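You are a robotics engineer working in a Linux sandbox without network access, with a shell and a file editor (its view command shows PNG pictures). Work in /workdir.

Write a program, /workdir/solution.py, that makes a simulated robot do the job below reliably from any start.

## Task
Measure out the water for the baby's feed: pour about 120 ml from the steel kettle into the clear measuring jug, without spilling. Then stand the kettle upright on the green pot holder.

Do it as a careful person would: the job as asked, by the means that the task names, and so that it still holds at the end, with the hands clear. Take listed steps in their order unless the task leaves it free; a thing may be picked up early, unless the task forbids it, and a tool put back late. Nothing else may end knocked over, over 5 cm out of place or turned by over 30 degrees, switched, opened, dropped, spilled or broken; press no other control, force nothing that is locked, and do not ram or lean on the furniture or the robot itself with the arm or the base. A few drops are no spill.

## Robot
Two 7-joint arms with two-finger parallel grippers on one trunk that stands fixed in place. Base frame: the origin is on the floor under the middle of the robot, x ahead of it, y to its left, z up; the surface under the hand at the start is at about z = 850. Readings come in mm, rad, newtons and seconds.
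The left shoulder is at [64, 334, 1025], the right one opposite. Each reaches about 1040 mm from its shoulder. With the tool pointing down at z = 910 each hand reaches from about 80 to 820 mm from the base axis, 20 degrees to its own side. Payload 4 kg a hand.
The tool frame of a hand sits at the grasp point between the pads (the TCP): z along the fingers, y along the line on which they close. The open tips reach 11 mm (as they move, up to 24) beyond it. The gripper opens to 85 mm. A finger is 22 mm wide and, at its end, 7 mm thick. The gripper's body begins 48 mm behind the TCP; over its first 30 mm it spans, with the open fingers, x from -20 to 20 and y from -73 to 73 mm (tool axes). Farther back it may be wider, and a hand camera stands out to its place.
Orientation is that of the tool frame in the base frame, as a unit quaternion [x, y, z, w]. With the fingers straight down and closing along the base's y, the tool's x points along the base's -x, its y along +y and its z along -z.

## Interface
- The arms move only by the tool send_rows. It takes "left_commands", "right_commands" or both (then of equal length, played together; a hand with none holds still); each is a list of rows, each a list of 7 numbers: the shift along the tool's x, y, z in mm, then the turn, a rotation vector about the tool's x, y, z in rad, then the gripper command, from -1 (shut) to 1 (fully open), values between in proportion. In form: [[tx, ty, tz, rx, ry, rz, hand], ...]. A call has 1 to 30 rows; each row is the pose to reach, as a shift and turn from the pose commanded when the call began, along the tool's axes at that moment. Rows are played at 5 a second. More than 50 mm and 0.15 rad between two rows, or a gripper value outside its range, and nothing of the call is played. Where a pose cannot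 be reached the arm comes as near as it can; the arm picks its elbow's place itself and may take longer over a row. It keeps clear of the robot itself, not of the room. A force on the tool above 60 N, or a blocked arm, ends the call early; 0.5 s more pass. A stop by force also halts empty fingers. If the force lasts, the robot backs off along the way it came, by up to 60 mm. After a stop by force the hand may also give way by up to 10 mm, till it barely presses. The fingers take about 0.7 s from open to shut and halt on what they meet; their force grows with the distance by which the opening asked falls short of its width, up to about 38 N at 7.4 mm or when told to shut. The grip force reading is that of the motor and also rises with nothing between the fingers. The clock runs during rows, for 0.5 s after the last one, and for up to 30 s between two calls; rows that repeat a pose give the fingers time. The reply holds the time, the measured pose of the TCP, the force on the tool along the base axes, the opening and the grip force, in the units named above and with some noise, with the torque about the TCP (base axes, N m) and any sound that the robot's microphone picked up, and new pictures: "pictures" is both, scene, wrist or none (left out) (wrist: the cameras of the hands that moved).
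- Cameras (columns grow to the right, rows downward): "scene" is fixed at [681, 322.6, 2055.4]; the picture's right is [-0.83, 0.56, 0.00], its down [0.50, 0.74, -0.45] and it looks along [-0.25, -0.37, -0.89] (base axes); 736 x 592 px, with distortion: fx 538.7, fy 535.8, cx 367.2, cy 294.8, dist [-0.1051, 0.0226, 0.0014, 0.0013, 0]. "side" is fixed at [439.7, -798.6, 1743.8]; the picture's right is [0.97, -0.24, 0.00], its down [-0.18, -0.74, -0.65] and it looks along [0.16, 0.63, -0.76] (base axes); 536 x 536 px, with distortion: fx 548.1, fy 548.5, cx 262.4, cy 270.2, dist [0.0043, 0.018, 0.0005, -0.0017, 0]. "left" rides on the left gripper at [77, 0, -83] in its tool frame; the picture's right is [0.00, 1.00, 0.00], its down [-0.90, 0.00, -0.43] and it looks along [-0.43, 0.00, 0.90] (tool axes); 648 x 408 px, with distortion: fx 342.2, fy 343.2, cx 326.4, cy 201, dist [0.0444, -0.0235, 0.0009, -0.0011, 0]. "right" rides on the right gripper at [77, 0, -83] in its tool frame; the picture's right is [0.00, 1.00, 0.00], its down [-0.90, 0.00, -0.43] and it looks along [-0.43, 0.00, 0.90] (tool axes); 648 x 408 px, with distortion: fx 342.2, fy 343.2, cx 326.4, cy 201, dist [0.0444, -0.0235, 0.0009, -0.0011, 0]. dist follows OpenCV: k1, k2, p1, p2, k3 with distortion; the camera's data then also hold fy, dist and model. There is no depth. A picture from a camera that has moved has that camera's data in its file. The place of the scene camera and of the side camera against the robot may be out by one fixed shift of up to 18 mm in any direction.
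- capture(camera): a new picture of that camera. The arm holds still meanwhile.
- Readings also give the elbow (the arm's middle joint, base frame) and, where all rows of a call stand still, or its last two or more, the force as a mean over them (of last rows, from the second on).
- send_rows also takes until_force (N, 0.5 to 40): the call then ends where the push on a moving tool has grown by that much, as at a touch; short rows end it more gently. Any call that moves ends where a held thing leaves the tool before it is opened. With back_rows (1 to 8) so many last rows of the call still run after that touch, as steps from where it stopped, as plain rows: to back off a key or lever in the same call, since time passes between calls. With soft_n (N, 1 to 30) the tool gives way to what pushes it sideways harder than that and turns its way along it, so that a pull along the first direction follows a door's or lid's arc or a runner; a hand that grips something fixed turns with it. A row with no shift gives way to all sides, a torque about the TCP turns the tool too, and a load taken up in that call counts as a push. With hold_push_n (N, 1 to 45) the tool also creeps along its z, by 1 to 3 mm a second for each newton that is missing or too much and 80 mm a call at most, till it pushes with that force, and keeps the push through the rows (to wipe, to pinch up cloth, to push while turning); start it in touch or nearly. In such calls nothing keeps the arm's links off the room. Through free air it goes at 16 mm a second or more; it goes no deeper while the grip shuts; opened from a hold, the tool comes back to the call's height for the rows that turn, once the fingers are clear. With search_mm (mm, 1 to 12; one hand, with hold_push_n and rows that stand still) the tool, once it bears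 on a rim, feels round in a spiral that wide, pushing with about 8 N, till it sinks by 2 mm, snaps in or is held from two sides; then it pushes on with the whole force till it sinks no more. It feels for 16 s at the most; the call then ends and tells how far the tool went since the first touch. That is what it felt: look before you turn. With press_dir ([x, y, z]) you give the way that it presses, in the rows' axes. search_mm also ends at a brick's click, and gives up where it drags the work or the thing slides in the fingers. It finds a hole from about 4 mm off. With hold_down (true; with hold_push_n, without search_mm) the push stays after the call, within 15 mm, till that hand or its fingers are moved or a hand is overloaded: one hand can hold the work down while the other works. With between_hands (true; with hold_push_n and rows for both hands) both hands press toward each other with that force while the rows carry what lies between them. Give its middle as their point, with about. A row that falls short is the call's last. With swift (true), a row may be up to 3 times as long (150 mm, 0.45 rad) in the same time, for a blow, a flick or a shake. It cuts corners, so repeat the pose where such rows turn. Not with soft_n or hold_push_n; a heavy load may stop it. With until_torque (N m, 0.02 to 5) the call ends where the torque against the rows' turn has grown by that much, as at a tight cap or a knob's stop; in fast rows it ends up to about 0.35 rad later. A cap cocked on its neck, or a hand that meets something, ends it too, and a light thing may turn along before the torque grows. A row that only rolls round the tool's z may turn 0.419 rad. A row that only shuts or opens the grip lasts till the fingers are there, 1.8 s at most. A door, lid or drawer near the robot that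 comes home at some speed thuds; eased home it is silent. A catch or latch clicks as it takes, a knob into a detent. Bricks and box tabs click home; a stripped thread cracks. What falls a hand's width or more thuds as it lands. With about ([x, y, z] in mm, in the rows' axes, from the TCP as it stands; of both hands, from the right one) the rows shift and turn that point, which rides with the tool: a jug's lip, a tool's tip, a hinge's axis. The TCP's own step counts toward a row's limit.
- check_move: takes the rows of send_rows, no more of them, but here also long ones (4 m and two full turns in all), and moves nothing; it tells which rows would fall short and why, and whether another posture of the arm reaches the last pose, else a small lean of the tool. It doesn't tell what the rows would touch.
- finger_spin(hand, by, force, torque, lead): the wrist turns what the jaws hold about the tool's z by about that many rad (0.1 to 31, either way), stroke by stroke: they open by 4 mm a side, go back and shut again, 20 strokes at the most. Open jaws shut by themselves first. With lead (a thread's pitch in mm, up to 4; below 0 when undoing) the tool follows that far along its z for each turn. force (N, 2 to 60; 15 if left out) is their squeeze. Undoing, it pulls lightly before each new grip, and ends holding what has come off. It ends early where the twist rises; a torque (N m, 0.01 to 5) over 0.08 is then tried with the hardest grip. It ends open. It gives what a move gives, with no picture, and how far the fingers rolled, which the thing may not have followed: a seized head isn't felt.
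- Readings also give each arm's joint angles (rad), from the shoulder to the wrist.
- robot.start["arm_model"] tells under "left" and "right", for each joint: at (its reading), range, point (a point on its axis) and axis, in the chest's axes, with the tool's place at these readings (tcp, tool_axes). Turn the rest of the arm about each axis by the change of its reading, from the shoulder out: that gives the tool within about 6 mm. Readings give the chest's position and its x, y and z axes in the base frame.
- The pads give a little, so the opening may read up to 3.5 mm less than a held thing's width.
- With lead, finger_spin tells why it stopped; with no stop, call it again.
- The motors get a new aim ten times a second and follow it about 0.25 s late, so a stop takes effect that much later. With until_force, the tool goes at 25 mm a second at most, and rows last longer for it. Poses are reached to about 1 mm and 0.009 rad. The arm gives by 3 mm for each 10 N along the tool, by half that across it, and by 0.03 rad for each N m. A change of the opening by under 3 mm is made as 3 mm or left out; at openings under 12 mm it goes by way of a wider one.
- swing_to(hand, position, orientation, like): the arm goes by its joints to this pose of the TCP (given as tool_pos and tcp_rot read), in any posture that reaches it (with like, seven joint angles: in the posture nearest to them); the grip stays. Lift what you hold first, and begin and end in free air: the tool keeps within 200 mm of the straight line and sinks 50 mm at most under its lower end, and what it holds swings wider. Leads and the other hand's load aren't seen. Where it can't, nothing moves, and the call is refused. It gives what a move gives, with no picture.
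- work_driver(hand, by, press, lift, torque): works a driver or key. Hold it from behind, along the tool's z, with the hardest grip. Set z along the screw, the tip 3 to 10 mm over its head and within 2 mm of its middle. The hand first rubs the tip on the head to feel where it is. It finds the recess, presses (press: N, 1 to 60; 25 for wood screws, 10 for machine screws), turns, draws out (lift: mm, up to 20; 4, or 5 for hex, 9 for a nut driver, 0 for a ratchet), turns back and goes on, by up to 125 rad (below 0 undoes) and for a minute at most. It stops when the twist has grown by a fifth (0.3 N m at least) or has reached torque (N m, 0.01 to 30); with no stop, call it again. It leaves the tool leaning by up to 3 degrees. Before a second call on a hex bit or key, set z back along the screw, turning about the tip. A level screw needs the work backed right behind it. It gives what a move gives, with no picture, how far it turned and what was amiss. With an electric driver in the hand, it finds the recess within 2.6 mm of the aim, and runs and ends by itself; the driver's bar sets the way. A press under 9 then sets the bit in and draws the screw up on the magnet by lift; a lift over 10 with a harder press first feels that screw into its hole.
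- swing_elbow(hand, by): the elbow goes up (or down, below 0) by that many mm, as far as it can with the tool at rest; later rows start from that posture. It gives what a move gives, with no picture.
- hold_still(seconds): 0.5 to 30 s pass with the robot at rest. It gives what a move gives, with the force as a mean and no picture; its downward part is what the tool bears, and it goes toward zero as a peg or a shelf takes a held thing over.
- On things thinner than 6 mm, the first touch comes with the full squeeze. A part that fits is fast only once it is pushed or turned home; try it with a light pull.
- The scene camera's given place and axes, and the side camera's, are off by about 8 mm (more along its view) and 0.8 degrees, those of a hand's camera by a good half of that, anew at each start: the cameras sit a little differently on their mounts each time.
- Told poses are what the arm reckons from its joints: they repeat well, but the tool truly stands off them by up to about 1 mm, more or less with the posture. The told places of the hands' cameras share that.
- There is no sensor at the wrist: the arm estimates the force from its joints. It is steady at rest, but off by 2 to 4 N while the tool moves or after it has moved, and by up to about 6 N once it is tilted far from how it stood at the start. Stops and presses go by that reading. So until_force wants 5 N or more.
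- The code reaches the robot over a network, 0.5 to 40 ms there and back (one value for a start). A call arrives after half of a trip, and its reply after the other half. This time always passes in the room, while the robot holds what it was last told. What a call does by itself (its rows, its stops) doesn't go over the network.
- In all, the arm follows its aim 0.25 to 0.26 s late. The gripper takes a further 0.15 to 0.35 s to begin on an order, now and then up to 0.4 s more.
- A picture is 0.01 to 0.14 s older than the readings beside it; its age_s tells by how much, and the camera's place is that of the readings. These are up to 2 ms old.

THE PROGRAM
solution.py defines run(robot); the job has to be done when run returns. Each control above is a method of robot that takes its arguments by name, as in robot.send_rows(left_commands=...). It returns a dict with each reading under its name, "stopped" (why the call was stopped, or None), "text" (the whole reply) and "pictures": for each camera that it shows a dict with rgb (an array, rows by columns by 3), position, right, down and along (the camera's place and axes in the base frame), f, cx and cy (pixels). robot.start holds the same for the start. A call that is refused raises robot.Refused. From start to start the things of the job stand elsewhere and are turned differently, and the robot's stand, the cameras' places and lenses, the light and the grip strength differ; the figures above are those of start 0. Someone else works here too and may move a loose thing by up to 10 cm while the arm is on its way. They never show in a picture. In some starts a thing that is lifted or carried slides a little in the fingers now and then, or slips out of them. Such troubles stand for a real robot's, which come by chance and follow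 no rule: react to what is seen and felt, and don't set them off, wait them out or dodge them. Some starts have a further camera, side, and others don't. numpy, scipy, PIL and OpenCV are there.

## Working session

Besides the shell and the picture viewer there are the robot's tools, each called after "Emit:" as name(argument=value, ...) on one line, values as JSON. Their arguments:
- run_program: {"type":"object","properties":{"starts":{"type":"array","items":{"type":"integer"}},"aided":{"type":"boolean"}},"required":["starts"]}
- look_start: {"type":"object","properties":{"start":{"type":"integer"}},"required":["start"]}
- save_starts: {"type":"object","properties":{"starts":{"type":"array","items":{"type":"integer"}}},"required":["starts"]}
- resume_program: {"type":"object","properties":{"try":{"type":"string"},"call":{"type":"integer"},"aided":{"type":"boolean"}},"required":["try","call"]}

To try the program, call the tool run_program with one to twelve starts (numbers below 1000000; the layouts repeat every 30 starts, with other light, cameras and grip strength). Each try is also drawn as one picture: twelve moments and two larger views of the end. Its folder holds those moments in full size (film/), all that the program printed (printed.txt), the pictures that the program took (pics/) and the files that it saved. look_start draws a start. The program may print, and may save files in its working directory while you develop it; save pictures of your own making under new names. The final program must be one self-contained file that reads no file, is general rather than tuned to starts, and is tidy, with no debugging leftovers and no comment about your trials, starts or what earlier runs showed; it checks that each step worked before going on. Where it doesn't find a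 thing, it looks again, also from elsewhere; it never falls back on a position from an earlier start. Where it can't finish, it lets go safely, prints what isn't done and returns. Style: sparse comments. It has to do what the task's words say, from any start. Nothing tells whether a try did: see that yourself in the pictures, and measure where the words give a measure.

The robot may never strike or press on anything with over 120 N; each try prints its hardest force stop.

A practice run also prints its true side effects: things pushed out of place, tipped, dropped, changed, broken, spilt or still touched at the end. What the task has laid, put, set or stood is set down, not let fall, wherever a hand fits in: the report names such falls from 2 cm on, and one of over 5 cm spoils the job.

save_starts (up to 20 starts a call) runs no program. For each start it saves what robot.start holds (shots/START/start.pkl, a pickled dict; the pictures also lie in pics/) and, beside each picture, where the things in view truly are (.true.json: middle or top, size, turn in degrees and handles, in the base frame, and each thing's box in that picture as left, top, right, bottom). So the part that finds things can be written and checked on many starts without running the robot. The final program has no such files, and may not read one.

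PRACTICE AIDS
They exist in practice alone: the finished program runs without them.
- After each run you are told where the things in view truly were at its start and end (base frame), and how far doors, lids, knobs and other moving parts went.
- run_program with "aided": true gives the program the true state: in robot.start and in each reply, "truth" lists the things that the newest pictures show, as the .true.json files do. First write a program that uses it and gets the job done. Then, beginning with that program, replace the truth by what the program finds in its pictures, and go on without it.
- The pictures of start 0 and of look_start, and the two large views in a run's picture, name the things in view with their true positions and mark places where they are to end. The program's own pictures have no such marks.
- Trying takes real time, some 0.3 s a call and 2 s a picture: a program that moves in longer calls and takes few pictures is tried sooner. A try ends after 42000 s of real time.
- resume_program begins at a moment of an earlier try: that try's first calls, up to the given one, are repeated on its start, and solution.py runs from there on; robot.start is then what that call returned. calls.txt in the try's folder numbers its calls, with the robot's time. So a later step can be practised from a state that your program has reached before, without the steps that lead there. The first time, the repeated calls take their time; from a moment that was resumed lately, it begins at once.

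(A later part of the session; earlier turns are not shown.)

View /workdir/runs/021_start55/film.png

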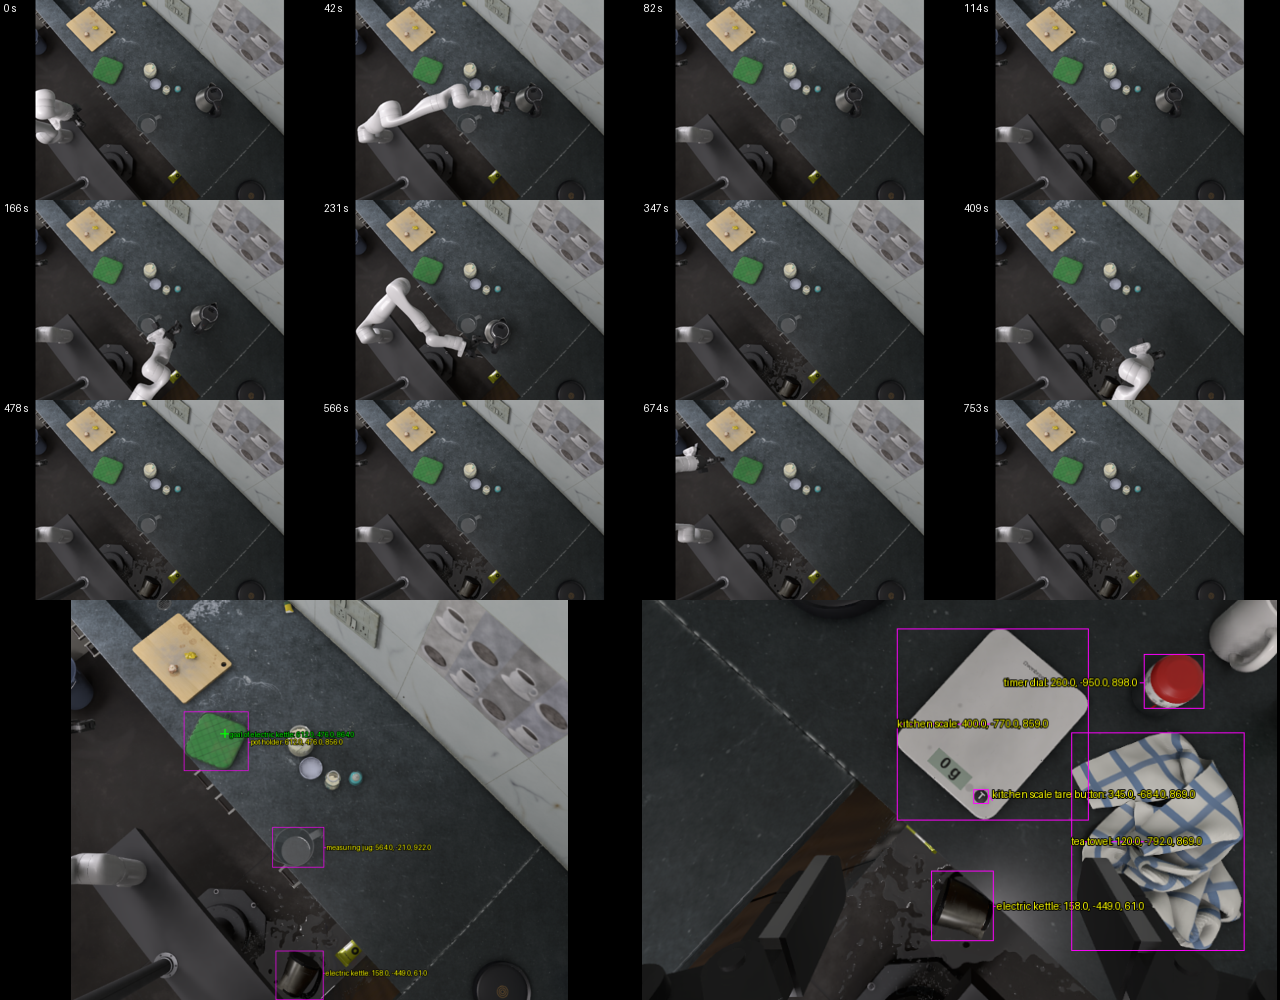

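```bash
cd /workdir; ls; wc -l src/*; grep -v 'find \(spot\|marks\)' runs/021_start55/printed.txt | cut -c1-220 | head -150
```

```text
build.sh
dev
pics
runs
shots
show.py
solution.py
src
start0
  194 src/a_geom.py
   98 src/b_view.py
  162 src/c_find.py
   38 src/d_level.py
  100 src/e_room.py
  340 src/f_plan.py
   88 src/g_body.py
  439 src/h_job.py
 1459 total
0.0 #0 > orient
16.2 #5   travel rest right 1 ('0.0', None) 0.0s
25.5 #8   travel rest left 1 ('0.0', None) 0.0s
25.5 #10 > search holder
30.0 #11   travel search left 346 ('0.0', None) 0.0s
30.0 #12   find locate 648 0.69 holder [601. 475.] 116 err [-2.  3.  1.] 0.1s
31.6 #14   find locate 648 0.70 holder [601. 474.] -154 err [-2.  2.  1.] 0.1s
31.6 #14 > search jug
34.4 #15   travel search left 299 ('0.0', None) 0.0s
34.4 #16   find locate 648 0.90 jug [551. -19.] -13 err [ 1. -1. -1.] 0.7s
36.6 #18   find locate 648 0.89 jug [551. -19.] -13 err [ 1. -1. -1.] 0.7s
36.6 #18 > search kettle
40.1 #19   travel search left 140 ('0.0', None) 0.0s
40.1 #20   find locate 648 0.79 kettle [ 970. -170.] -120 err [ 4. -1.  1.] 0.8s
42.5 #22   find locate 648 0.80 kettle [ 970. -170.] -120 err [ 4. -1.  1.] 0.9s
48.3 #24   travel rest left 1 ('0.0', None) 0.0s
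48.3 #26   correction 3 [10.  -6.7  2. ] [ 0.5  0.7 -0.2]
48.3 #26   correction 3 [ 2.3  8.  -2.6] [-0.   0.   0.2]
48.3 #28 > take_kettle
48.3 #28   plan_grasp 0 99.0 2.3s
48.3 #28 > tow_kettle
48.3 #28   plan_tow 0 99.0 3.0s
Trouble: no hand can take the kettle where it stands.
48.3 #28 > back_off
62.6 #33 > orient
62.6 #35 > search holder
67.2 #36   travel search left 327 ('0.0', None) 0.0s
67.2 #37   find locate 648 0.67 holder [604. 468.] 116 err [ 1. -4.  1.] 0.1s
68.9 #39   find locate 648 0.68 holder [601. 474.] 116 err [-2.  2.  1.] 0.1s
70.5 #41   find locate 648 0.68 holder [601. 474.] 116 err [-2.  2.  1.] 0.1s
70.5 #41 > search jug
73.2 #42   travel search left 298 ('0.0', None) 0.1s
73.2 #43   find locate 648 0.88 jug [551. -19.] -13 err [ 1. -1. -1.] 0.8s
73.2 #43 > search kettle
76.5 #44   travel search left 140 ('0.0', None) 0.0s
76.5 #45   find locate 648 0.81 kettle [ 969. -172.] -120 err [ 3. -2.  1.] 0.9s
82.5 #47   travel rest left 1 ('0.0', None) 0.0s
82.5 #49   correction 3 [ 1.3  0.5 -0.9] [ 0. -0.  0.]
82.5 #49   correction 3 [1.5 3.2 0.1] [ 0.1 -0.1  0.1]
82.5 #51 > take_kettle
82.5 #51   plan_grasp 0 99.0 2.4s
82.5 #51 > tow_kettle
82.5 #51   plan_tow 0 99.0 3.0s
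Trouble: no hand can take the kettle where it stands.
82.5 #51 > back_off
97.0 #56 > orient
97.0 #58 > search holder
102.3 #59   travel search left 326 ('0.0', None) 0.0s
102.3 #60   find locate 648 0.68 holder [601. 474.] -154 err [-2.  2.  1.] 0.1s
102.3 #60 > search jug
104.8 #61   travel search left 298 ('0.0', None) 0.0s
104.8 #62   find locate 648 0.89 jug [551. -19.] -13 err [ 1. -1. -1.] 0.8s
104.8 #62 > search kettle
108.1 #63   travel search left 140 ('0.0', None) 0.0s
108.1 #64   find locate 648 0.82 kettle [ 969. -172.] -121 err [ 3. -2.  0.] 1.0s
114.2 #66   travel rest left 1 ('0.0', None) 0.0s
114.2 #68   correction 3 [ 0.6 -0.   1.1] [ 0. -0.  0.]
114.2 #68   correction 3 [1.9 1.4 1.7] [ 0.1 -0.1  0. ]
114.2 #70 > take_kettle
114.2 #70   plan_grasp 0 99.0 2.5s
114.2 #70 > tow_kettle
114.2 #70   plan_tow 6 10.1 3.1s
131.8 #73   travel tow_kettle right 6 ('10.1', [[762.23, -135.03, 4.53]]) 0.0s
131.8 #73 > reach right 80.0
131.8 #74   find locate 648 0.44 kettle [ 973. -160.] -121 err [7. 9. 0.] 0.6s
133.9 #76   find locate 648 0.45 kettle [ 972. -162.] -121 err [ 6.  8. -0.] 0.6s
146.9 #85   shut 32.5 31.6
151.0 #85 MOVED electric kettle [952.0, -193.0, 946.0] -121.0 [828.0, -235.0, 952.0] -153.0 send_rows
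157.8 #89 > search kettle
163.2 #91   travel search right 220 ('0.0', None) 0.0s
163.2 #92   find locate 648 0.66 kettle [ 867. -235.] -164 err [ 9. -3.  0.] 0.9s
165.7 #94   find locate 648 0.66 kettle [ 867. -235.] -163 err [ 9. -3.  1.] 0.8s
168.1 #95   travel search right 200 ('0.0', None) 0.0s
168.1 #96   find locate 648 0.78 kettle [ 864. -234.] -164 err [ 6. -3. -0.] 1.0s
168.1 #96 > take_kettle
168.1 #96   plan_grasp 0 99.0 2.5s
168.1 #96 > tow_kettle
168.1 #96   plan_tow 1120 3.5 4.6s
178.5 #97   travel tow_kettle right 12 ('3.5', [[661.42, -179.06, 22.62]]) 0.0s
178.5 #97 > reach right 80.0
178.5 #98   find locate 648 0.74 kettle [ 862. -233.] -165 err [ 3. -2. -1.] 0.5s
191.2 #107   shut 40.2 33.6
196.4 #107 MOVED electric kettle [832.0, -240.0, 946.0] -164.0 [639.0, -199.0, 948.0] -148.0 send_rows
202.5 #111 > search kettle
204.5 #112   travel search right 278 ('0.0', None) 0.0s
204.5 #113   find locate 648 0.75 kettle [ 667. -187.] -148 err [ 7. -1.  0.] 0.9s
207.0 #115   find locate 648 0.75 kettle [ 667. -187.] -148 err [ 7. -1. -0.] 0.9s
207.0 #115 > take_kettle
207.0 #115   plan_grasp 40 4.5 3.9s
216.9 #117   travel rest right 1 ('0.0', None) 0.0s
225.6 #120   travel take_kettle left 12 ('4.6', ('left', 1, np.float64(0.3839724354387525))) 0.0s
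225.6 #120 > reach left 58.0
225.6 #121   find locate 648 0.62 kettle [ 665. -187.] -147 err [ 5. -2.  1.] 0.4s
240.1 #130   shut 27.3 33.4
246.4 #135   track 0.78 tilt 0.0 gap 27.3 seen rot [0 2 1] lip [ 5 -1 9] foot [-2 0 7] | true rot [0 1 0] lip [ 5 -4 5] foot [ 1 -4 3] grip [0. 0. 0.] 0.9s
246.4 #135 > pour
257.5 #140   travel pour left 30 ('1.0', [3.14, 0]) 0.2s
262.0 #142   travel pour right 116 ('1.0', None) 0.0s
263.5 #144   find locate 648 0.39 jug [554. -23.] 38 err [ 4. -5. 50.] 0.4s
263.5 #144 > search jug
265.7 #145   travel search right 121 ('0.0', None) 0.0s
265.7 #146   find locate 648 0.61 jug [553. -20.] -14 err [ 3. -2. -2.] 0.8s
265.7 #146 > pour
269.6 #147   travel rest right 1 ('0.0', None) 0.0s
274.8 #150   travel pour left 30 ('0.8', [2.88, 25]) 0.1s
279.5 #152   travel pour right 140 ('0.9', None) 0.0s
281.0 #154   find locate 648 0.33 jug [549. -22.] -16 err [-1. -4. -4.] 0.5s
281.0 #154 > search jug
283.6 #155   travel search right 141 ('0.0', None) 0.0s
283.6 #156   find locate 648 0.78 jug [551. -21.] -13 err [ 1. -3. -1.] 0.7s
283.6 #156 > pour
288.3 #158   travel rest right 1 ('0.0', None) 0.0s
292.9 #160   travel pour left 30 ('0.7', [2.88, 0]) 0.1s
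297.8 #162   travel pour right 138 ('0.9', None) 0.0s
299.3 #164   find locate 648 0.32 jug [549. -21.] -15 err [-1. -3. -3.] 0.4s
299.3 #164 > search jug
301.9 #165   travel search right 141 ('0.0', None) 0.0s
301.9 #166   find locate 648 0.71 jug [551. -21.] -13 err [ 1. -3. -1.] 0.7s
301.9 #166 > pour
306.7 #168   travel rest right 1 ('0.0', None) 0.0s
311.3 #170   travel pour left 30 ('0.7', [2.88, 0]) 0.1s
316.2 #172   travel pour right 138 ('0.9', None) 0.0s
317.7 #174   find locate 648 0.33 jug [549. -22.] -14 err [-0. -4. -2.] 0.4s
317.7 #174 > search jug
320.3 #175   travel search right 141 ('0.0', None) 0.0s
320.3 #176   find locate 648 0.70 jug [551. -21.] -13 err [ 1. -3. -1.] 0.8s
320.3 #176 > pour
325.0 #178   travel rest right 1 ('0.0', None) 0.0s
329.5 #179 STOP swing_to stopped (left hand): the held thing left the tool; the commanded pose is now the measured one
329.5 #180   SWING left stopped (left hand): the held thing left the tool; the commanded pose is now the measured one
Trouble: the kettle has slipped out of the hand.
329.5 #180 > back_off
331.0 #180 MOVED electric kettle [362.0, -206.0, 195.0] 63.0 [158.0, -449.0, 61.0] -66.0 hold_still
338.7 #186 > orient
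346.9 #189   travel rest left 1 ('0.0', None) 0.2s
346.9 #191 > search holder
354.7 #192   travel search left 326 ('0.0', None) 0.3s
354.7 #193   find locate 648 0.69 holder [601. 474.] -154 err [-2.  3.  1.] 0.1s
354.7 #193 > search jug
357.6 #194   travel search left 298 ('0.0', None) 0.1s
357.6 #195   find locate 648 0.91 jug [552. -18.] -11 err [ 2. -0.  1.] 0.7s
357.6 #195 > search kettle
360.3 #196   travel search left 311 ('0.0', None) 0.1s
360.3 #197   find locate 648 0.14 kettle [533. 200.] 6 err [386. 624.  72.] 1.0s
365.8 #199   travel rest left 1 ('0.0', None) 0.1s
374.4 #203   travel search left 305 ('0.1', None) 0.3s
374.4 #204   find locate 648 0.14 kettle [336. -47.] 127 err [ 190.  377. -167.] 1.0s
379.7 #206   travel rest left 1 ('0.0', None) 0.1s
382.0 #207   travel search right 409 ('0.1', None) 0.1s
382.0 #208   find locate 648 0.22 kettle [ 478. -451.] 126 err [ 332.  -28. -168.] 0.9s
```

```bash
cd /workdir; ls -la /tmp/rand.txt; grep -c . /tmp/rand.txt; grep -E 'Trouble|Not done|MOCK|Traceback' /tmp/rand.txt | cut -c1-200 | head -200
```

```text
-rw-r--r-- 1 agent agent 36714 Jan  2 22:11 /tmp/rand.txt
523
Trouble: no hand can take the kettle where it stands.
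Trouble: no hand can take the kettle where it stands.
Trouble: no hand can take the kettle where it stands.
Trouble: no hand can take the kettle where it stands.
Trouble: no hand can take the kettle where it stands.
Trouble: no hand can take the kettle where it stands.
Trouble: no hand can take the kettle where it stands.
Trouble: no hand can take the kettle where it stands.
Trouble: no hand can take the kettle where it stands.
Not done: the kettle does not stand on the pot holder.
Not done as asked: poured about 0 ml.
Trouble: no hand can take the kettle where it stands.
Trouble: no hand can take the kettle where it stands.
Trouble: no hand can take the kettle where it stands.
Trouble: no hand can take the kettle where it stands.
Trouble: no hand can take the kettle where it stands.
Trouble: no hand can take the kettle where it stands.
Trouble: no hand can take the kettle where it stands.
Trouble: no hand can take the kettle where it stands.
Trouble: no hand can take the kettle where it stands.
Not done: the kettle does not stand on the pot holder.
Not done as asked: poured about 0 ml.
Trouble: no hand can take the kettle where it stands.
Trouble: no hand can take the kettle where it stands.
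Trouble: no hand can take the kettle where it stands.
Trouble: no hand can take the kettle where it stands.
Trouble: no hand can take the kettle where it stands.
Trouble: no hand can take the kettle where it stands.
Trouble: no hand can take the kettle where it stands.
Trouble: no hand can take the kettle where it stands.
Trouble: no hand can take the kettle where it stands.
Not done: the kettle does not stand on the pot holder.
Not done as asked: poured about 0 ml.
Trouble: no hand can take the kettle where it stands.
Trouble: no hand can take the kettle where it stands.
Trouble: no hand can take the kettle where it stands.
Trouble: no hand can take the kettle where it stands.
Trouble: no hand can take the kettle where it stands.
Trouble: no hand can take the kettle where it stands.
Trouble: no hand can take the kettle where it stands.
Trouble: no hand can take the kettle where it stands.
Trouble: no hand can take the kettle where it stands.
Not done: the kettle does not stand on the pot holder.
Not done as asked: poured about 0 ml.
Trouble: no hand can take the kettle where it stands.
Trouble: no hand can take the kettle where it stands.
Trouble: no hand can take the kettle where it stands.
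Trouble: no hand can take the kettle where it stands.
Trouble: no hand can take the kettle where it stands.
Trouble: no hand can take the kettle where it stands.
Trouble: no hand can take the kettle where it stands.
Trouble: no hand can take the kettle where it stands.
Trouble: no hand can take the kettle where it stands.
Not done: the kettle does not stand on the pot holder.
Not done as asked: poured about 0 ml.
Trouble: no hand can take the kettle where it stands.
Trouble: no hand can take the kettle where it stands.
Trouble: no hand can take the kettle where it stands.
Trouble: no hand can take the kettle where it stands.
Trouble: no hand can take the kettle where it stands.
Trouble: no hand can take the kettle where it stands.
Trouble: no hand can take the kettle where it stands.
Trouble: no hand can take the kettle where it stands.
Trouble: no hand can take the kettle where it stands.
Not done: the kettle does not stand on the pot holder.
Not done as asked: poured about 0 ml.
Trouble: no hand can take the kettle where it stands.
Trouble: no hand can take the kettle where it stands.
Trouble: no hand can take the kettle where it stands.
Trouble: no hand can take the kettle where it stands.
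Trouble: no hand can take the kettle where it stands.
Trouble: no hand can take the kettle where it stands.
Trouble: no hand can take the kettle where it stands.
Trouble: no hand can take the kettle where it stands.
Trouble: no hand can take the kettle where it stands.
Not done: the kettle does not stand on the pot holder.
Not done as asked: poured about 0 ml.
Trouble: no hand can take the kettle where it stands.
Trouble: no hand can take the kettle where it stands.
Trouble: no hand can take the kettle where it stands.
Trouble: no hand can take the kettle where it stands.
Trouble: no hand can take the kettle where it stands.
Trouble: no hand can take the kettle where it stands.
Trouble: no hand can take the kettle where it stands.
Trouble: no hand can take the kettle where it stands.
Trouble: no hand can take the kettle where it stands.
Not done: the kettle does not stand on the pot holder.
Not done as asked: poured about 0 ml.
Trouble: no hand can take the kettle where it stands.
Trouble: no hand can take the kettle where it stands.
Trouble: no hand can take the kettle where it stands.
Trouble: no hand can take the kettle where it stands.
Trouble: no hand can take the kettle where it stands.
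Trouble: no hand can take the kettle where it stands.
Trouble: no hand can take the kettle where it stands.
Trouble: no hand can take the kettle where it stands.
Trouble: no hand can take the kettle where it stands.
Not done: the kettle does not stand on the pot holder.
Not done as asked: poured about 0 ml.
Trouble: no hand can take the kettle where it stands.
Trouble: no hand can take the kettle where it stands.
Trouble: no hand can take the kettle where it stands.
Trouble: no hand can take the kettle where it stands.
Trouble: no hand can take the kettle where it stands.
Trouble: no hand can take the kettle where it stands.
Trouble: no hand can take the kettle where it stands.
Trouble: no hand can take the kettle where it stands.
Trouble: no hand can take the kettle where it stands.
Not done: the kettle does not stand on the pot holder.
Not done as asked: poured about 0 ml.
Trouble: no hand can take the kettle where it stands.
Trouble: no hand can take the kettle where it stands.
Trouble: no hand can take the kettle where it stands.
Trouble: no hand can take the kettle where it stands.
Trouble: no hand can take the kettle where it stands.
Trouble: no hand can take the kettle where it stands.
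Trouble: no hand can take the kettle where it stands.
Trouble: no hand can take the kettle where it stands.
Trouble: no hand can take the kettle where it stands.
Not done: the kettle does not stand on the pot holder.
Not done as asked: poured about 0 ml.
Trouble: no hand can take the kettle where it stands.
Trouble: no hand can take the kettle where it stands.
Trouble: no hand can take the kettle where it stands.
Trouble: no hand can take the kettle where it stands.
Trouble: no hand can take the kettle where it stands.
Trouble: no hand can take the kettle where it stands.
Trouble: no hand can take the kettle where it stands.
Trouble: no hand can take the kettle where it stands.
Trouble: no hand can take the kettle where it stands.
Not done: the kettle does not stand on the pot holder.
Not done as asked: poured about 0 ml.
Trouble: no hand can take the kettle where it stands.
Trouble: no hand can take the kettle where it stands.
Trouble: no hand can take the kettle where it stands.
Trouble: no hand can take the kettle where it stands.
Trouble: no hand can take the kettle where it stands.
Trouble: no hand can take the kettle where it stands.
Trouble: no hand can take the kettle where it stands.
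Trouble: no hand can take the kettle where it stands.
Trouble: no hand can take the kettle where it stands.
Not done: the kettle does not stand on the pot holder.
Not done as asked: poured about 0 ml.
Trouble: there is no place to stand the kettle.
Trouble: there is no place to stand the kettle.
Trouble: there is no place to stand the kettle.
Trouble: there is no place to stand the kettle.
Trouble: there is no place to stand the kettle.
Trouble: there is no place to stand the kettle.
Trouble: there is no place to stand the kettle.
Trouble: there is no place to stand the kettle.
Trouble: there is no place to stand the kettle.
Trouble: there is no place to stand the kettle.
Trouble: there is no place to stand the kettle.
Trouble: there is no place to stand the kettle.
Not done: the kettle does not stand on the pot holder.
Trouble: no hand can take the kettle where it stands.
Trouble: no hand can take the kettle where it stands.
Trouble: no hand can take the kettle where it stands.
Trouble: no hand can take the kettle where it stands.
Trouble: no hand can take the kettle where it stands.
Trouble: no hand can take the kettle where it stands.
Trouble: no hand can take the kettle where it stands.
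Trouble: no hand can take the kettle where it stands.
Trouble: no hand can take the kettle where it stands.
Not done: the kettle does not stand on the pot holder.
Not done as asked: poured about 0 ml.
Trouble: no hand can take the kettle where it stands.
Trouble: no hand can take the kettle where it stands.
Trouble: no hand can take the kettle where it stands.
Trouble: no hand can take the kettle where it stands.
Trouble: no hand can take the kettle where it stands.
Trouble: no hand can take the kettle where it stands.
Trouble: no hand can take the kettle where it stands.
Trouble: no hand can take the kettle where it stands.
Trouble: no hand can take the kettle where it stands.
Not done: the kettle does not stand on the pot holder.
Not done as asked: poured about 0 ml.
```

```bash
cd /workdir; cat src/a_geom.py src/b_view.py src/e_room.py src/g_body.py
```

```text
"""Pour 120 ml from the kettle into the measuring jug, then stand the kettle on the pot holder.

Lengths are in mm and angles in rad. A pose is a pair (position, rotation matrix) in the base frame.
"""
from collections import namedtuple
from itertools import product

import cv2
import numpy as np
from scipy import ndimage
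from scipy.optimize import minimize
from scipy.spatial import cKDTree
from scipy.spatial.transform import Rotation

TARGET_ML = 120
COUNTER = 850.0
DEG = np.pi / 180
X, Y, Z = np.eye(3)
OTHER = {"left": "right", "right": "left"}


class Trouble(Exception):
    """A step could not be done or did not work."""


# ---------------------------------------------------------------- geometry

def unit(v):
    return v / (np.linalg.norm(v, axis=-1, keepdims=True) + 1e-12)


def wrap(a):
    return (a + np.pi) % (2 * np.pi) - np.pi


def rot_z(a):
    c, s, o = np.cos(a), np.sin(a), np.zeros(np.shape(a))
    return np.stack([c, -s, o, s, c, o, o, o, o + 1], -1).reshape(*np.shape(a), 3, 3)


def rot_y(a):
    c, s, o = np.cos(a), np.sin(a), np.zeros(np.shape(a))
    return np.stack([c, o, s, o, o + 1, o, -s, o, c], -1).reshape(*np.shape(a), 3, 3)


def heading(a):
    return rot_z(a)[..., 0]


def bearing(v):
    return np.arctan2(v[..., 1], v[..., 0])


def apart(a, b):
    return np.linalg.norm(np.subtract(a, b)[..., :2], axis=-1)


def placed(pose, points):
    """Points (m, 3) of a frame, for one pose or an array of poses."""
    return pose[0][..., None, :] + points @ np.swapaxes(pose[1], -1, -2)


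def compose(a, b):
    return a[0] + (a[1] @ b[0][..., None])[..., 0], a[1] @ b[1]


def inverse(pose):
    back = np.swapaxes(pose[1], -1, -2)
    return -(back @ pose[0][..., None])[..., 0], back


def shifted(pose, by):
    return pose[0] + by, pose[1]


def standing(place, height=0.0):
    """The pose of an upright thing at place = (x, y, yaw)."""
    place = np.asarray(place, float)
    return place * [1, 1, 0] + (COUNTER + height) * Z, rot_z(place[..., 2])


def place_of(pose):
    return np.r_[pose[0][:2], bearing(pose[1][:, 1]) - np.pi / 2]


def path_through(poses, step=25.0, turn=0.07):
    """Evenly spaced poses along straight legs, without the first."""
    points, frames = [], []
    for (p0, r0), (p1, r1) in zip(poses, poses[1:]):
        spin = Rotation.from_matrix(r0.T @ r1).as_rotvec()
        n = int(max(np.linalg.norm(p1 - p0) / step, np.linalg.norm(spin) / turn)) + 1
        t = np.arange(1, n + 1)[:, None] / n
        points.append(p0 + t * (p1 - p0))
        frames.append(r0 @ Rotation.from_rotvec(t * spin).as_matrix())
    return np.concatenate(points), np.concatenate(frames)


# ---------------------------------------------------------------- the arms

UPPER_ARM, FOREARM, HAND = 420.8, 314.3, 309.5
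SHOULDER = {"left": np.array([60, 330, 1024.8]), "right": np.array([60, -330, 1024.8])}
JOINT_SIGN = {"left": np.array([-1, 1, 1, 1, 1, 1, 1]), "right": np.array([1, 1, -1, 1, -1, 1, -1])}
JOINT_MAX = np.array([3.054, 2.199, 3.054, 2.53, 3.054, 2.042, 3.054])
JOINT_MIN = np.where(np.arange(7) == 3, 0.035, -JOINT_MAX)
HAND_BALLS = np.array([[0, -36, 2, 16], [0, 36, 2, 16], [0, -48, -48, 22], [0, 48, -48, 22], [0, 0, -70, 34],
                       [0, 0, -115, 42], [0, 0, -165, 46], [0, 0, -215, 47], [0, 0, -262, 48],
                       [74, 0, -88, 30], [55, -25, -165, 28], [55, 25, -165, 28]], float)
ARM_RADII = np.r_[HAND_BALLS[:, 3], [50] * 5, [55] * 5]
CAMERA_MOUNT = (np.array([77, 0, -83.0]), np.array([[0, 1, 0], [-0.903, 0, -0.43], [-0.43, 0, 0.903]]).T)


def forward(hand, q):
    """The tool's pose, and a point on and the direction of each joint's axis."""
    a = q * JOINT_SIGN[hand]
    point = np.broadcast_to(SHOULDER[hand], a.shape[:-1] + (3,))
    frame, points, axes = np.eye(3), [], []
    for i, (link, aside) in enumerate(zip((0, UPPER_ARM, 0, FOREARM, 0, HAND, 0), (0, 11.8, 0, -12.8, 0, 0, 0))):
        frame = frame @ (rot_y if i % 2 else rot_z)(a[..., i])
        points.append(point)
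        axes.append(frame[..., 2 - i % 2] * JOINT_SIGN[hand][i])
        point = point + link * frame[..., 2] + aside * np.sign(SHOULDER[hand][1]) * frame[..., 1]
    return (point, frame * [-1, -1, 1]), np.stack(points, -2), np.stack(axes, -2)


def postures(hand, pose, swivels=(-40, -15, 15, 40)):
    """Joint angles (n, k, 7) for n poses: each swivel of the elbow, both ways of shoulder and wrist."""
    swivel, shoulder, wrist = np.array(list(product(np.array(swivels) * DEG, (1, -1), (1, -1)))).T
    reach = (pose[0] - HAND * pose[1][..., 2] - SHOULDER[hand])[:, None]
    line = unit(reach)
    length = np.clip(np.linalg.norm(reach, axis=-1, keepdims=True), 150, UPPER_ARM + FOREARM - 0.01)
    along = (UPPER_ARM ** 2 - FOREARM ** 2 + length ** 2) / (2 * length)
    up = unit(Z - line * line[..., 2:])
    out = np.cross(up, line) * np.sign(SHOULDER[hand][1])
    across = np.cos(swivel)[:, None] * up + np.sin(swivel)[:, None] * out
    elbow = along * line + np.sqrt(UPPER_ARM ** 2 - along ** 2) * across
    a1 = bearing(elbow * shoulder[:, None])
    a2 = shoulder * np.arccos(np.clip(elbow[..., 2] / UPPER_ARM, -1, 1))
    frame = rot_z(a1) @ rot_y(a2)
    fore = (unit(line * length - elbow)[..., None, :] @ frame)[..., 0, :]
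    a3, a4 = bearing(fore), np.arccos(np.clip(fore[..., 2], -1, 1))
    rest = np.swapaxes(frame @ rot_z(a3) @ rot_y(a4), -1, -2) @ (pose[1] * [-1, -1, 1])[:, None]
    a5 = bearing(rest[..., 2] * wrist[:, None])
    a6 = wrist * np.arccos(np.clip(rest[..., 2, 2], -1, 1))
    a7 = np.arctan2(wrist * rest[..., 2, 1], -wrist * rest[..., 2, 0])
    return np.stack([a1, a2, a3, a4, a5, a6, a7], -1) * JOINT_SIGN[hand]


def slack(q):
    """Distance to the nearest joint limit; the stretched elbow counts a little earlier."""
    return np.minimum(q - JOINT_MIN - 0.1 * (np.arange(7) == 3), JOINT_MAX - q).min(-1)


def least_change(hand, q, error, rows=slice(None)):
    """The smallest change of the joints that makes up for these parts of the tool's error (shift, turn)."""
    (tcp, _), origins, axes = forward(hand, q)
    jac = np.concatenate([np.cross(axes, tcp[..., None, :] - origins) / 500, axes], -1)[..., rows]
    gram = np.swapaxes(jac, -1, -2) @ jac + 2e-4 * np.eye(jac.shape[-1])
    error = (error / [500, 500, 500, 1, 1, 1])[..., rows, None]
    return np.clip((jac @ np.linalg.solve(gram, error))[..., 0], -0.25, 0.25)


def predict(hand, q, paths):
    """The joints (n, t, 7) that rows along these paths lead to, and how far they fall short."""
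    steps = max(len(p) for p, _ in paths)
    points, frames = (np.array([path[i][np.minimum(np.arange(steps), len(path[i]) - 1)] for path in paths])
                      for i in (0, 1))
    q = np.broadcast_to(q, (len(paths), 7))
    trail, miss = [], np.zeros(len(paths))
    for t in range(steps):
        for _ in range(3):
            tcp, frame = forward(hand, q)[0]
            error = np.concatenate([points[:, t] - tcp, np.cross(frame, frames[:, t], axis=1).sum(-1) / 2], -1)
            q = q + least_change(hand, q, error)
        miss = np.maximum(miss, np.linalg.norm(error * [1, 1, 1, 300, 300, 300], axis=1))
        trail.append(q)
    return np.stack(trail, 1), miss


def arm_balls(hand, q):
    pose, joints, _ = forward(hand, q)
    shoulder, elbow, wrist = (joints[..., i:i + 1, :] for i in (0, 3, 5))
    t = np.arange(5)[:, None] / 5
    return np.concatenate([placed(pose, HAND_BALLS[:, :3]), wrist + t * (elbow - wrist),
                           elbow + t * (shoulder - elbow)], -2)


def shoulder_torque(hand, q, centre=None, weight=0.0):
    """What the shoulder bears (N m), with a weight (N) at this point of the tool's frame."""
    pose, joints, axes = forward(hand, q)
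    shoulder, elbow, wrist = (joints[..., i, :] for i in (0, 3, 5))
    moment = 49.2 * (elbow - shoulder) + 29.8 * (wrist - elbow) + 10.3 * (pose[0] - wrist)
    if weight:
        moment = moment + weight * (pose[0] + pose[1] @ centre - shoulder)
    return np.abs(np.cross(moment, axes[..., 1, :])[..., 2]) / 1000


# ---------------------------------------------------------------- pictures

class View:
    """A picture, the pose of its camera, and the filtered images that the searches use."""

    def __init__(self, picture, correction=np.zeros(6)):
        self.picture, self.rgb = picture, np.asarray(picture["rgb"])
        axes = np.column_stack([picture[k] for k in ("right", "down", "along")]).astype(float)
        self.eye = np.asarray(picture["position"], float) + axes @ correction[:3]
        self.axes = axes @ Rotation.from_rotvec(correction[3:]).as_matrix()
        self.focal = float(picture["f"]), float(picture.get("fy", picture["f"]))
        self.centre = float(picture["cx"]), float(picture["cy"])
        self.dist = [float(k) for k in picture.get("dist", np.zeros(5))]
        self.light = np.log(self.rgb.mean(2, dtype=np.float32) + 12)
        red, green, blue = np.moveaxis(np.log(self.rgb + np.float32(12)), 2, 0)
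        self.green = np.clip(green - np.maximum(red, blue), 0.05, 0.25)
        self.blurred, self.open = {}, np.pad(np.ones(np.subtract(self.light.shape, 4), np.uint8), 2)

    def project(self, points):
        x, y, z = (self.axes.T @ (points - self.eye).reshape(-1, 3).T).astype(np.float32)
        x, y = x / np.maximum(z, 1), y / np.maximum(z, 1)
        r2 = np.minimum(x * x + y * y, 2.2)
        k1, k2, p1, p2, k3 = self.dist
        stretch = 1 + r2 * (k1 + r2 * (k2 + r2 * k3)) + 2 * (p2 * x + p1 * y)
        u = (x * stretch + p2 * r2) * self.focal[0] + self.centre[0]
        v = (y * stretch + p1 * r2) * self.focal[1] + self.centre[1]
        return np.stack([np.where(r2 < 2.19, u, -1000), v], -1).reshape(*np.shape(points)[:-1], 2)

    def covers(self, pixels):
        return self.sample(self.open, pixels) > 0

    def mask_fingers(self, tool, gap):
        for side in (1, -1):
            for part in finger_parts(gap):
                pixels = self.project(placed(tool, part * [1, side, 1]))
                cv2.fillConvexPoly(self.open, cv2.convexHull(pixels[pixels[:, 0] > -999].astype(np.int32)), 0)

    def sample(self, image, pixels):
        flat = pixels.reshape(-1, 2).astype(np.float32)
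        grid = np.pad(flat, ((0, -len(flat) % 512), (0, 0))).reshape(-1, 512, 2)
        values = cv2.remap(image, grid, None, cv2.INTER_LINEAR, borderMode=cv2.BORDER_REPLICATE)
        return values.reshape(-1, *image.shape[2:])[:len(flat)].reshape(pixels.shape[:-1] + image.shape[2:])

    def contrast(self, strokes, blur, strong=0.3, image="light"):
        """Step and ridge across strokes (..., m, 3) and whether they are in view, each as a mean along the stroke.

        The step is positive where the stroke's left side, as seen by the camera, is the lighter one.
        """
        if (image, blur) not in self.blurred:
            self.blurred[image, blur] = cv2.GaussianBlur(getattr(self, image), (0, 0), blur)
        pixels = self.project(strokes)
        aside = unit(pixels[..., -1:, ::-1] - pixels[..., :1, ::-1]) * np.float32([1, -1]) * float(0.6 + 1.2 * blur)
        left, middle, right = self.sample(self.blurred[image, blur], np.stack([pixels + aside, pixels, pixels - aside]))
        step, ridge = left - right, middle - (left + right) / 2 - np.abs(left - right) / 4
        seen = self.covers(pixels)
        mean = np.full(seen.shape[-1], 1 / seen.shape[-1], np.float32)
        return (np.tanh(step / strong) * seen) @ mean, (np.tanh(2 * ridge / strong) * seen) @ mean, seen @ mean


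def finger_parts(gap):
    """The corners of a finger's pad and of its linkage, in the tool's frame."""
    tip = 24 - 13 * (gap / 85) ** 2
    pad = np.array(list(product((-12, 12), (gap / 2 - 1, gap / 2 + 9), (tip - 40, tip))))
    links = np.array(list(product((-19, 19), (gap / 2 - 3, gap / 2 + 24), (tip - 42,))))
    return pad, np.concatenate([links, np.array(list(product((-19, 19), (8, 62), (-52,))))])


def spaced(pieces, m=3):
    return ((np.arange(pieces * m) + 0.5) / (pieces * m)).reshape(pieces, m, 1)


def polyline(corners, pieces=1, m=3):
    corners = np.array(corners, float)
    return np.concatenate([a + spaced(pieces, m) * (b - a) for a, b in zip(corners, corners[1:])])


def arc(radius, height, first, last, pieces, spout=0.0):
    angle = first + spaced(pieces) * (last - first)
    return (radius + spout * np.exp(-((angle - 180) / 19) ** 2)) * heading(angle[..., 0] * DEG) + height * Z


def climb(score, guess, steps, rounds=6):
    """Pattern search for the best score, which is computed for many guesses at once."""
    moves = np.array(list(product((0, -1, 1), repeat=len(guess)))) * steps
    for _ in range(rounds):
        for _ in range(4):
            scores = score(guess + moves)
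            guess = guess + moves[scores.argmax()]
            if not scores.argmax():
                break
        moves = moves / 2
    return guess, scores.max()


def plane(xs, ys, height=0.0):
    return np.stack(np.broadcast_arrays(xs[:, None], ys[None, :], COUNTER + height), -1)


# ---------------------------------------------------------------- free space

CELL = 5.0
GRID = plane(np.arange(-600, 1500, CELL), np.arange(-1400, 1100, CELL))
# Outlines as upright posts: offset towards the handle, radius, height.
POSTS = {"kettle": ((0, 85, 60), (0, 70, 195), (-60, 22, 195), (85, 24, 195), (116, 24, 195)),
         "jug": ((0, 61, 146), (-58, 16, 146), (72, 14, 146), (90, 14, 146)),
         "holder": ((0, 115, 14),)}


def disc(centre, radius):
    return apart(GRID, centre) < radius


def distance_to(mask):
    return cv2.distanceTransform((~mask).astype(np.uint8), cv2.DIST_L2, 5) * CELL


def lookup(grid, points):
    cell = np.clip(np.rint((points[..., :2] - GRID[0, 0, :2]) / CELL).astype(int), 0, np.array(grid.shape) - 1)
    return grid[cell[..., 0], cell[..., 1]]


def behind_edge(border, places):
    """How far each cell lies behind the counter's front: the longest straight border between robot and things."""
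    lines = []
    for normal in heading(np.arange(-90, 90, 0.5) * DEG):
        nearest = min(place @ normal for place in places)
        votes = np.histogram(GRID[border] @ normal, nearest + np.arange(-350, -20, CELL))[0]
        votes = np.convolve(votes, [1, 1, 1], "same")
        lines.append((votes.max(), nearest - 350 + CELL * votes.argmax(), normal))
    _, offset, normal = max(lines, key=lambda line: line[0])
    return GRID @ normal - offset


class Room:
    """Where the things stand, as (x, y, yaw), and how far it is from anywhere to an obstacle."""

    def __init__(self):
        self.places, self.layers = {}, {}
        self.footing, self.off_counter = np.zeros((2, *GRID.shape[:2]))

    def put(self, name, place):
        self.places[name] = np.asarray(place, float)
        posts = [(disc(standing(place)[0] + offset * heading(place[2]), radius), top)
                 for offset, radius, top in POSTS[name]]
        self.layers[name] = [(distance_to(np.any([m for m, t in posts if t == top], 0)), top)
                             for top in {t for _, t in posts}]

    def remove(self, name):
        del self.places[name], self.layers[name]

    def may_stand(self, name, places):
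        """Which of these places are on the counter; the jug's must not be taken by something else."""
        free = [apart(places, p) > 110 for other, p in self.places.items() if name == "jug" != other]
        return np.all([lookup(self.off_counter, places) < 200, *free], 0)

    def survey(self, views):
        """Wide even patches are bare; the rest is clutter. No wall stands within the counter's hull."""
        anchors = list(self.places.values()) or [550 * X]
        around = np.any([disc(p, 200) & ~disc(p, 140) for p in anchors], 0)
        seen, bare, counter = np.zeros((3, *GRID.shape[:2]), bool)
        inside = disc(SHOULDER["left"], 600) | disc(SHOULDER["right"], 600)
        for view in views:
            pixels = view.project(GRID)
            colour = np.log(cv2.medianBlur(view.sample(view.rgb, pixels), 5) + np.float32(12))
            even = cv2.morphologyEx(colour, cv2.MORPH_GRADIENT, np.ones((3, 3))).max(2) < 0.16
            patches, count = ndimage.label(ndimage.binary_opening(even & view.covers(pixels), iterations=2))
            counter |= patches == 1 + np.bincount(patches[around], minlength=count + 2)[1:].argmax()
            bare |= counter | (patches > 0) & (np.bincount(patches.ravel())[patches] > 2500)
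            seen |= view.covers(pixels)
            for name, place in self.places.items():
                for (offset, radius, top), share in product(POSTS[name], (0, 0.5, 1)):
                    point = standing(place, top * share)[0] + offset * heading(place[2])
                    stretch = (view.eye[2] - COUNTER) / (view.eye[2] - point[2])
                    bare |= disc(view.eye + (point - view.eye) * stretch, radius * stretch + 25)
                    inside |= disc(point, radius + 15)
        self.off_counter = distance_to(counter)
        cells = np.argwhere(inside | counter)[:, ::-1]
        hull = cv2.fillConvexPoly(np.zeros(inside.shape, np.uint8), cv2.convexHull(cells.astype(np.int32)), 1)
        amid, behind = distance_to(self.off_counter > 160) > 175, GRID[..., 0] < 220
        robot = behind & (np.abs(GRID[..., 1]) < 470)
        clutter = ndimage.binary_opening(~bare & ~robot & (amid | ~seen | behind), iterations=3)
        taken = np.any([disc(p, 70) for p in anchors], 0)
        top = ndimage.binary_fill_holes(distance_to(distance_to(counter | taken) > 60) > 60)
        self.footing = np.minimum(distance_to(~top), behind_edge(~even & (self.off_counter < 20), anchors))
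        remote = ~np.any([disc(p, 450) for p in [*anchors, 200 * X]], 0)
        self.layers["room"] = [(distance_to((hull == 0) | disc(-20 * X, 140)), 2000),
                               (distance_to(clutter), 100), (distance_to(clutter & remote), 200)]

    def clearance(self, centres, radii, ignore=()):
        """The smallest gap between these balls (..., m, 3) and the room."""
        height = centres[..., 2] - COUNTER
        gap = height + 500 * ("counter" in ignore)
        for name, layers in self.layers.items():
            for distance, top in layers if name not in ignore else ():
                gap = np.minimum(gap, np.hypot(lookup(distance, centres), np.maximum(height - top, 0)))
        return (gap - radii).min(-1)


# ---------------------------------------------------------------- driving the robot

OPEN, SHUT = 85.0, 0.0


class Body:
    """The robot, with its latest readings and what each hand was last told."""

    def __init__(self, robot):
        self.robot, self.readings = robot, dict(robot.start)
        self.aim = {hand: self.tool(hand) for hand in SHOULDER}
        self.opening = dict.fromkeys(SHOULDER, OPEN)
        self.fixed = [camera for camera in ("scene", "side") if camera in robot.start["pictures"]]
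        self.correction = {hand: hand_correction(robot.start["pictures"][hand], self.tool(hand)) for hand in SHOULDER}
        self.correction.update(scene=np.zeros(6), side=np.zeros(6))

    def tool(self, hand):
        return (np.array(self.readings[hand + "_tool_pos"], float),
                Rotation.from_quat(self.readings[hand + "_tcp_rot"]).as_matrix())

    def joints(self, hand):
        return np.array(self.readings[hand + "_joint angles"], float)

    def gap(self, hand):
        return self.readings[hand + "_finger_gap"]

    def view(self, camera):
        view = View(self.robot.capture(camera=camera)["pictures"][camera], self.correction[camera])
        if camera in SHOULDER:
            view.mask_fingers(self.tool(camera), self.gap(camera))
        return view

    def fixed_views(self):
        return [self.view(camera) for camera in self.fixed]

    def wait(self, seconds):
        self.readings.update(self.robot.hold_still(seconds=seconds))

    def weigh(self, hand):
        self.wait(0.6)
        return -self.readings[hand + "_mean force"][2]

    def finish(self, hand, reply, goal):
        """Takes in a reply; returns why the hand did not get to its goal, or None."""
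        self.readings.update(reply)
        fault = reply["stopped"] or next((key for key in reply if "out of reach" in key), None)
        self.aim[hand] = self.tool(hand) if fault else goal
        return "the arm gives way" if np.linalg.norm(self.tool(hand)[0] - self.aim[hand][0]) > 20 else fault

    def rows(self, hand, points, frames, **options):
        for i in range(0, len(points), 30):
            shift, frame = compose(inverse(self.aim[hand]), (points[i:i + 30], frames[i:i + 30]))
            grip = np.full(len(shift), self.opening[hand] / 42.5 - 1)
            rows = np.column_stack([shift, Rotation.from_matrix(frame).as_rotvec(), grip]).tolist()
            reply = self.robot.send_rows(**{hand + "_commands": rows}, **options)
            fault = self.finish(hand, reply, (points[i:i + 30][-1], frames[i:i + 30][-1]))
            if fault:
                return fault

    def try_move(self, hand, *poses, step=25, turn=0.07, **options):
        return self.rows(hand, *path_through([self.aim[hand], *poses], step, turn), **options)

    def move(self, hand, *poses, **options):
        fault = self.try_move(hand, *poses, **options)
        if fault:
            raise Trouble(f"the {hand} hand's move ended early ({fault})")

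    def grip(self, hand, opening, rows=4):
        self.opening[hand] = opening
        self.try_move(hand, *[self.aim[hand]] * rows)

    def swing(self, hand, trail, stride):
        """Follows the joint angles of a trail, in hops short enough to keep close to it."""
        done = 0
        while done < len(trail) - 1:
            far = np.abs(trail[done + 2:] - trail[done]).max(1) > stride
            done += 1 + np.r_[far, True].argmax()
            point, frame = forward(hand, trail[done])[0]
            try:
                reply = self.robot.swing_to(hand=hand, position=point.tolist(), like=trail[done].tolist(),
                                            orientation=Rotation.from_matrix(frame).as_quat().tolist())
            except self.robot.Refused as refusal:
                return str(refusal)
            fault = self.finish(hand, reply, (point, frame))
            if fault or np.abs(self.joints(hand) - trail[done]).max() > 0.5 + 2 * (abs(trail[done, 5]) < 0.2):
                return fault or "the arm took another posture"
```

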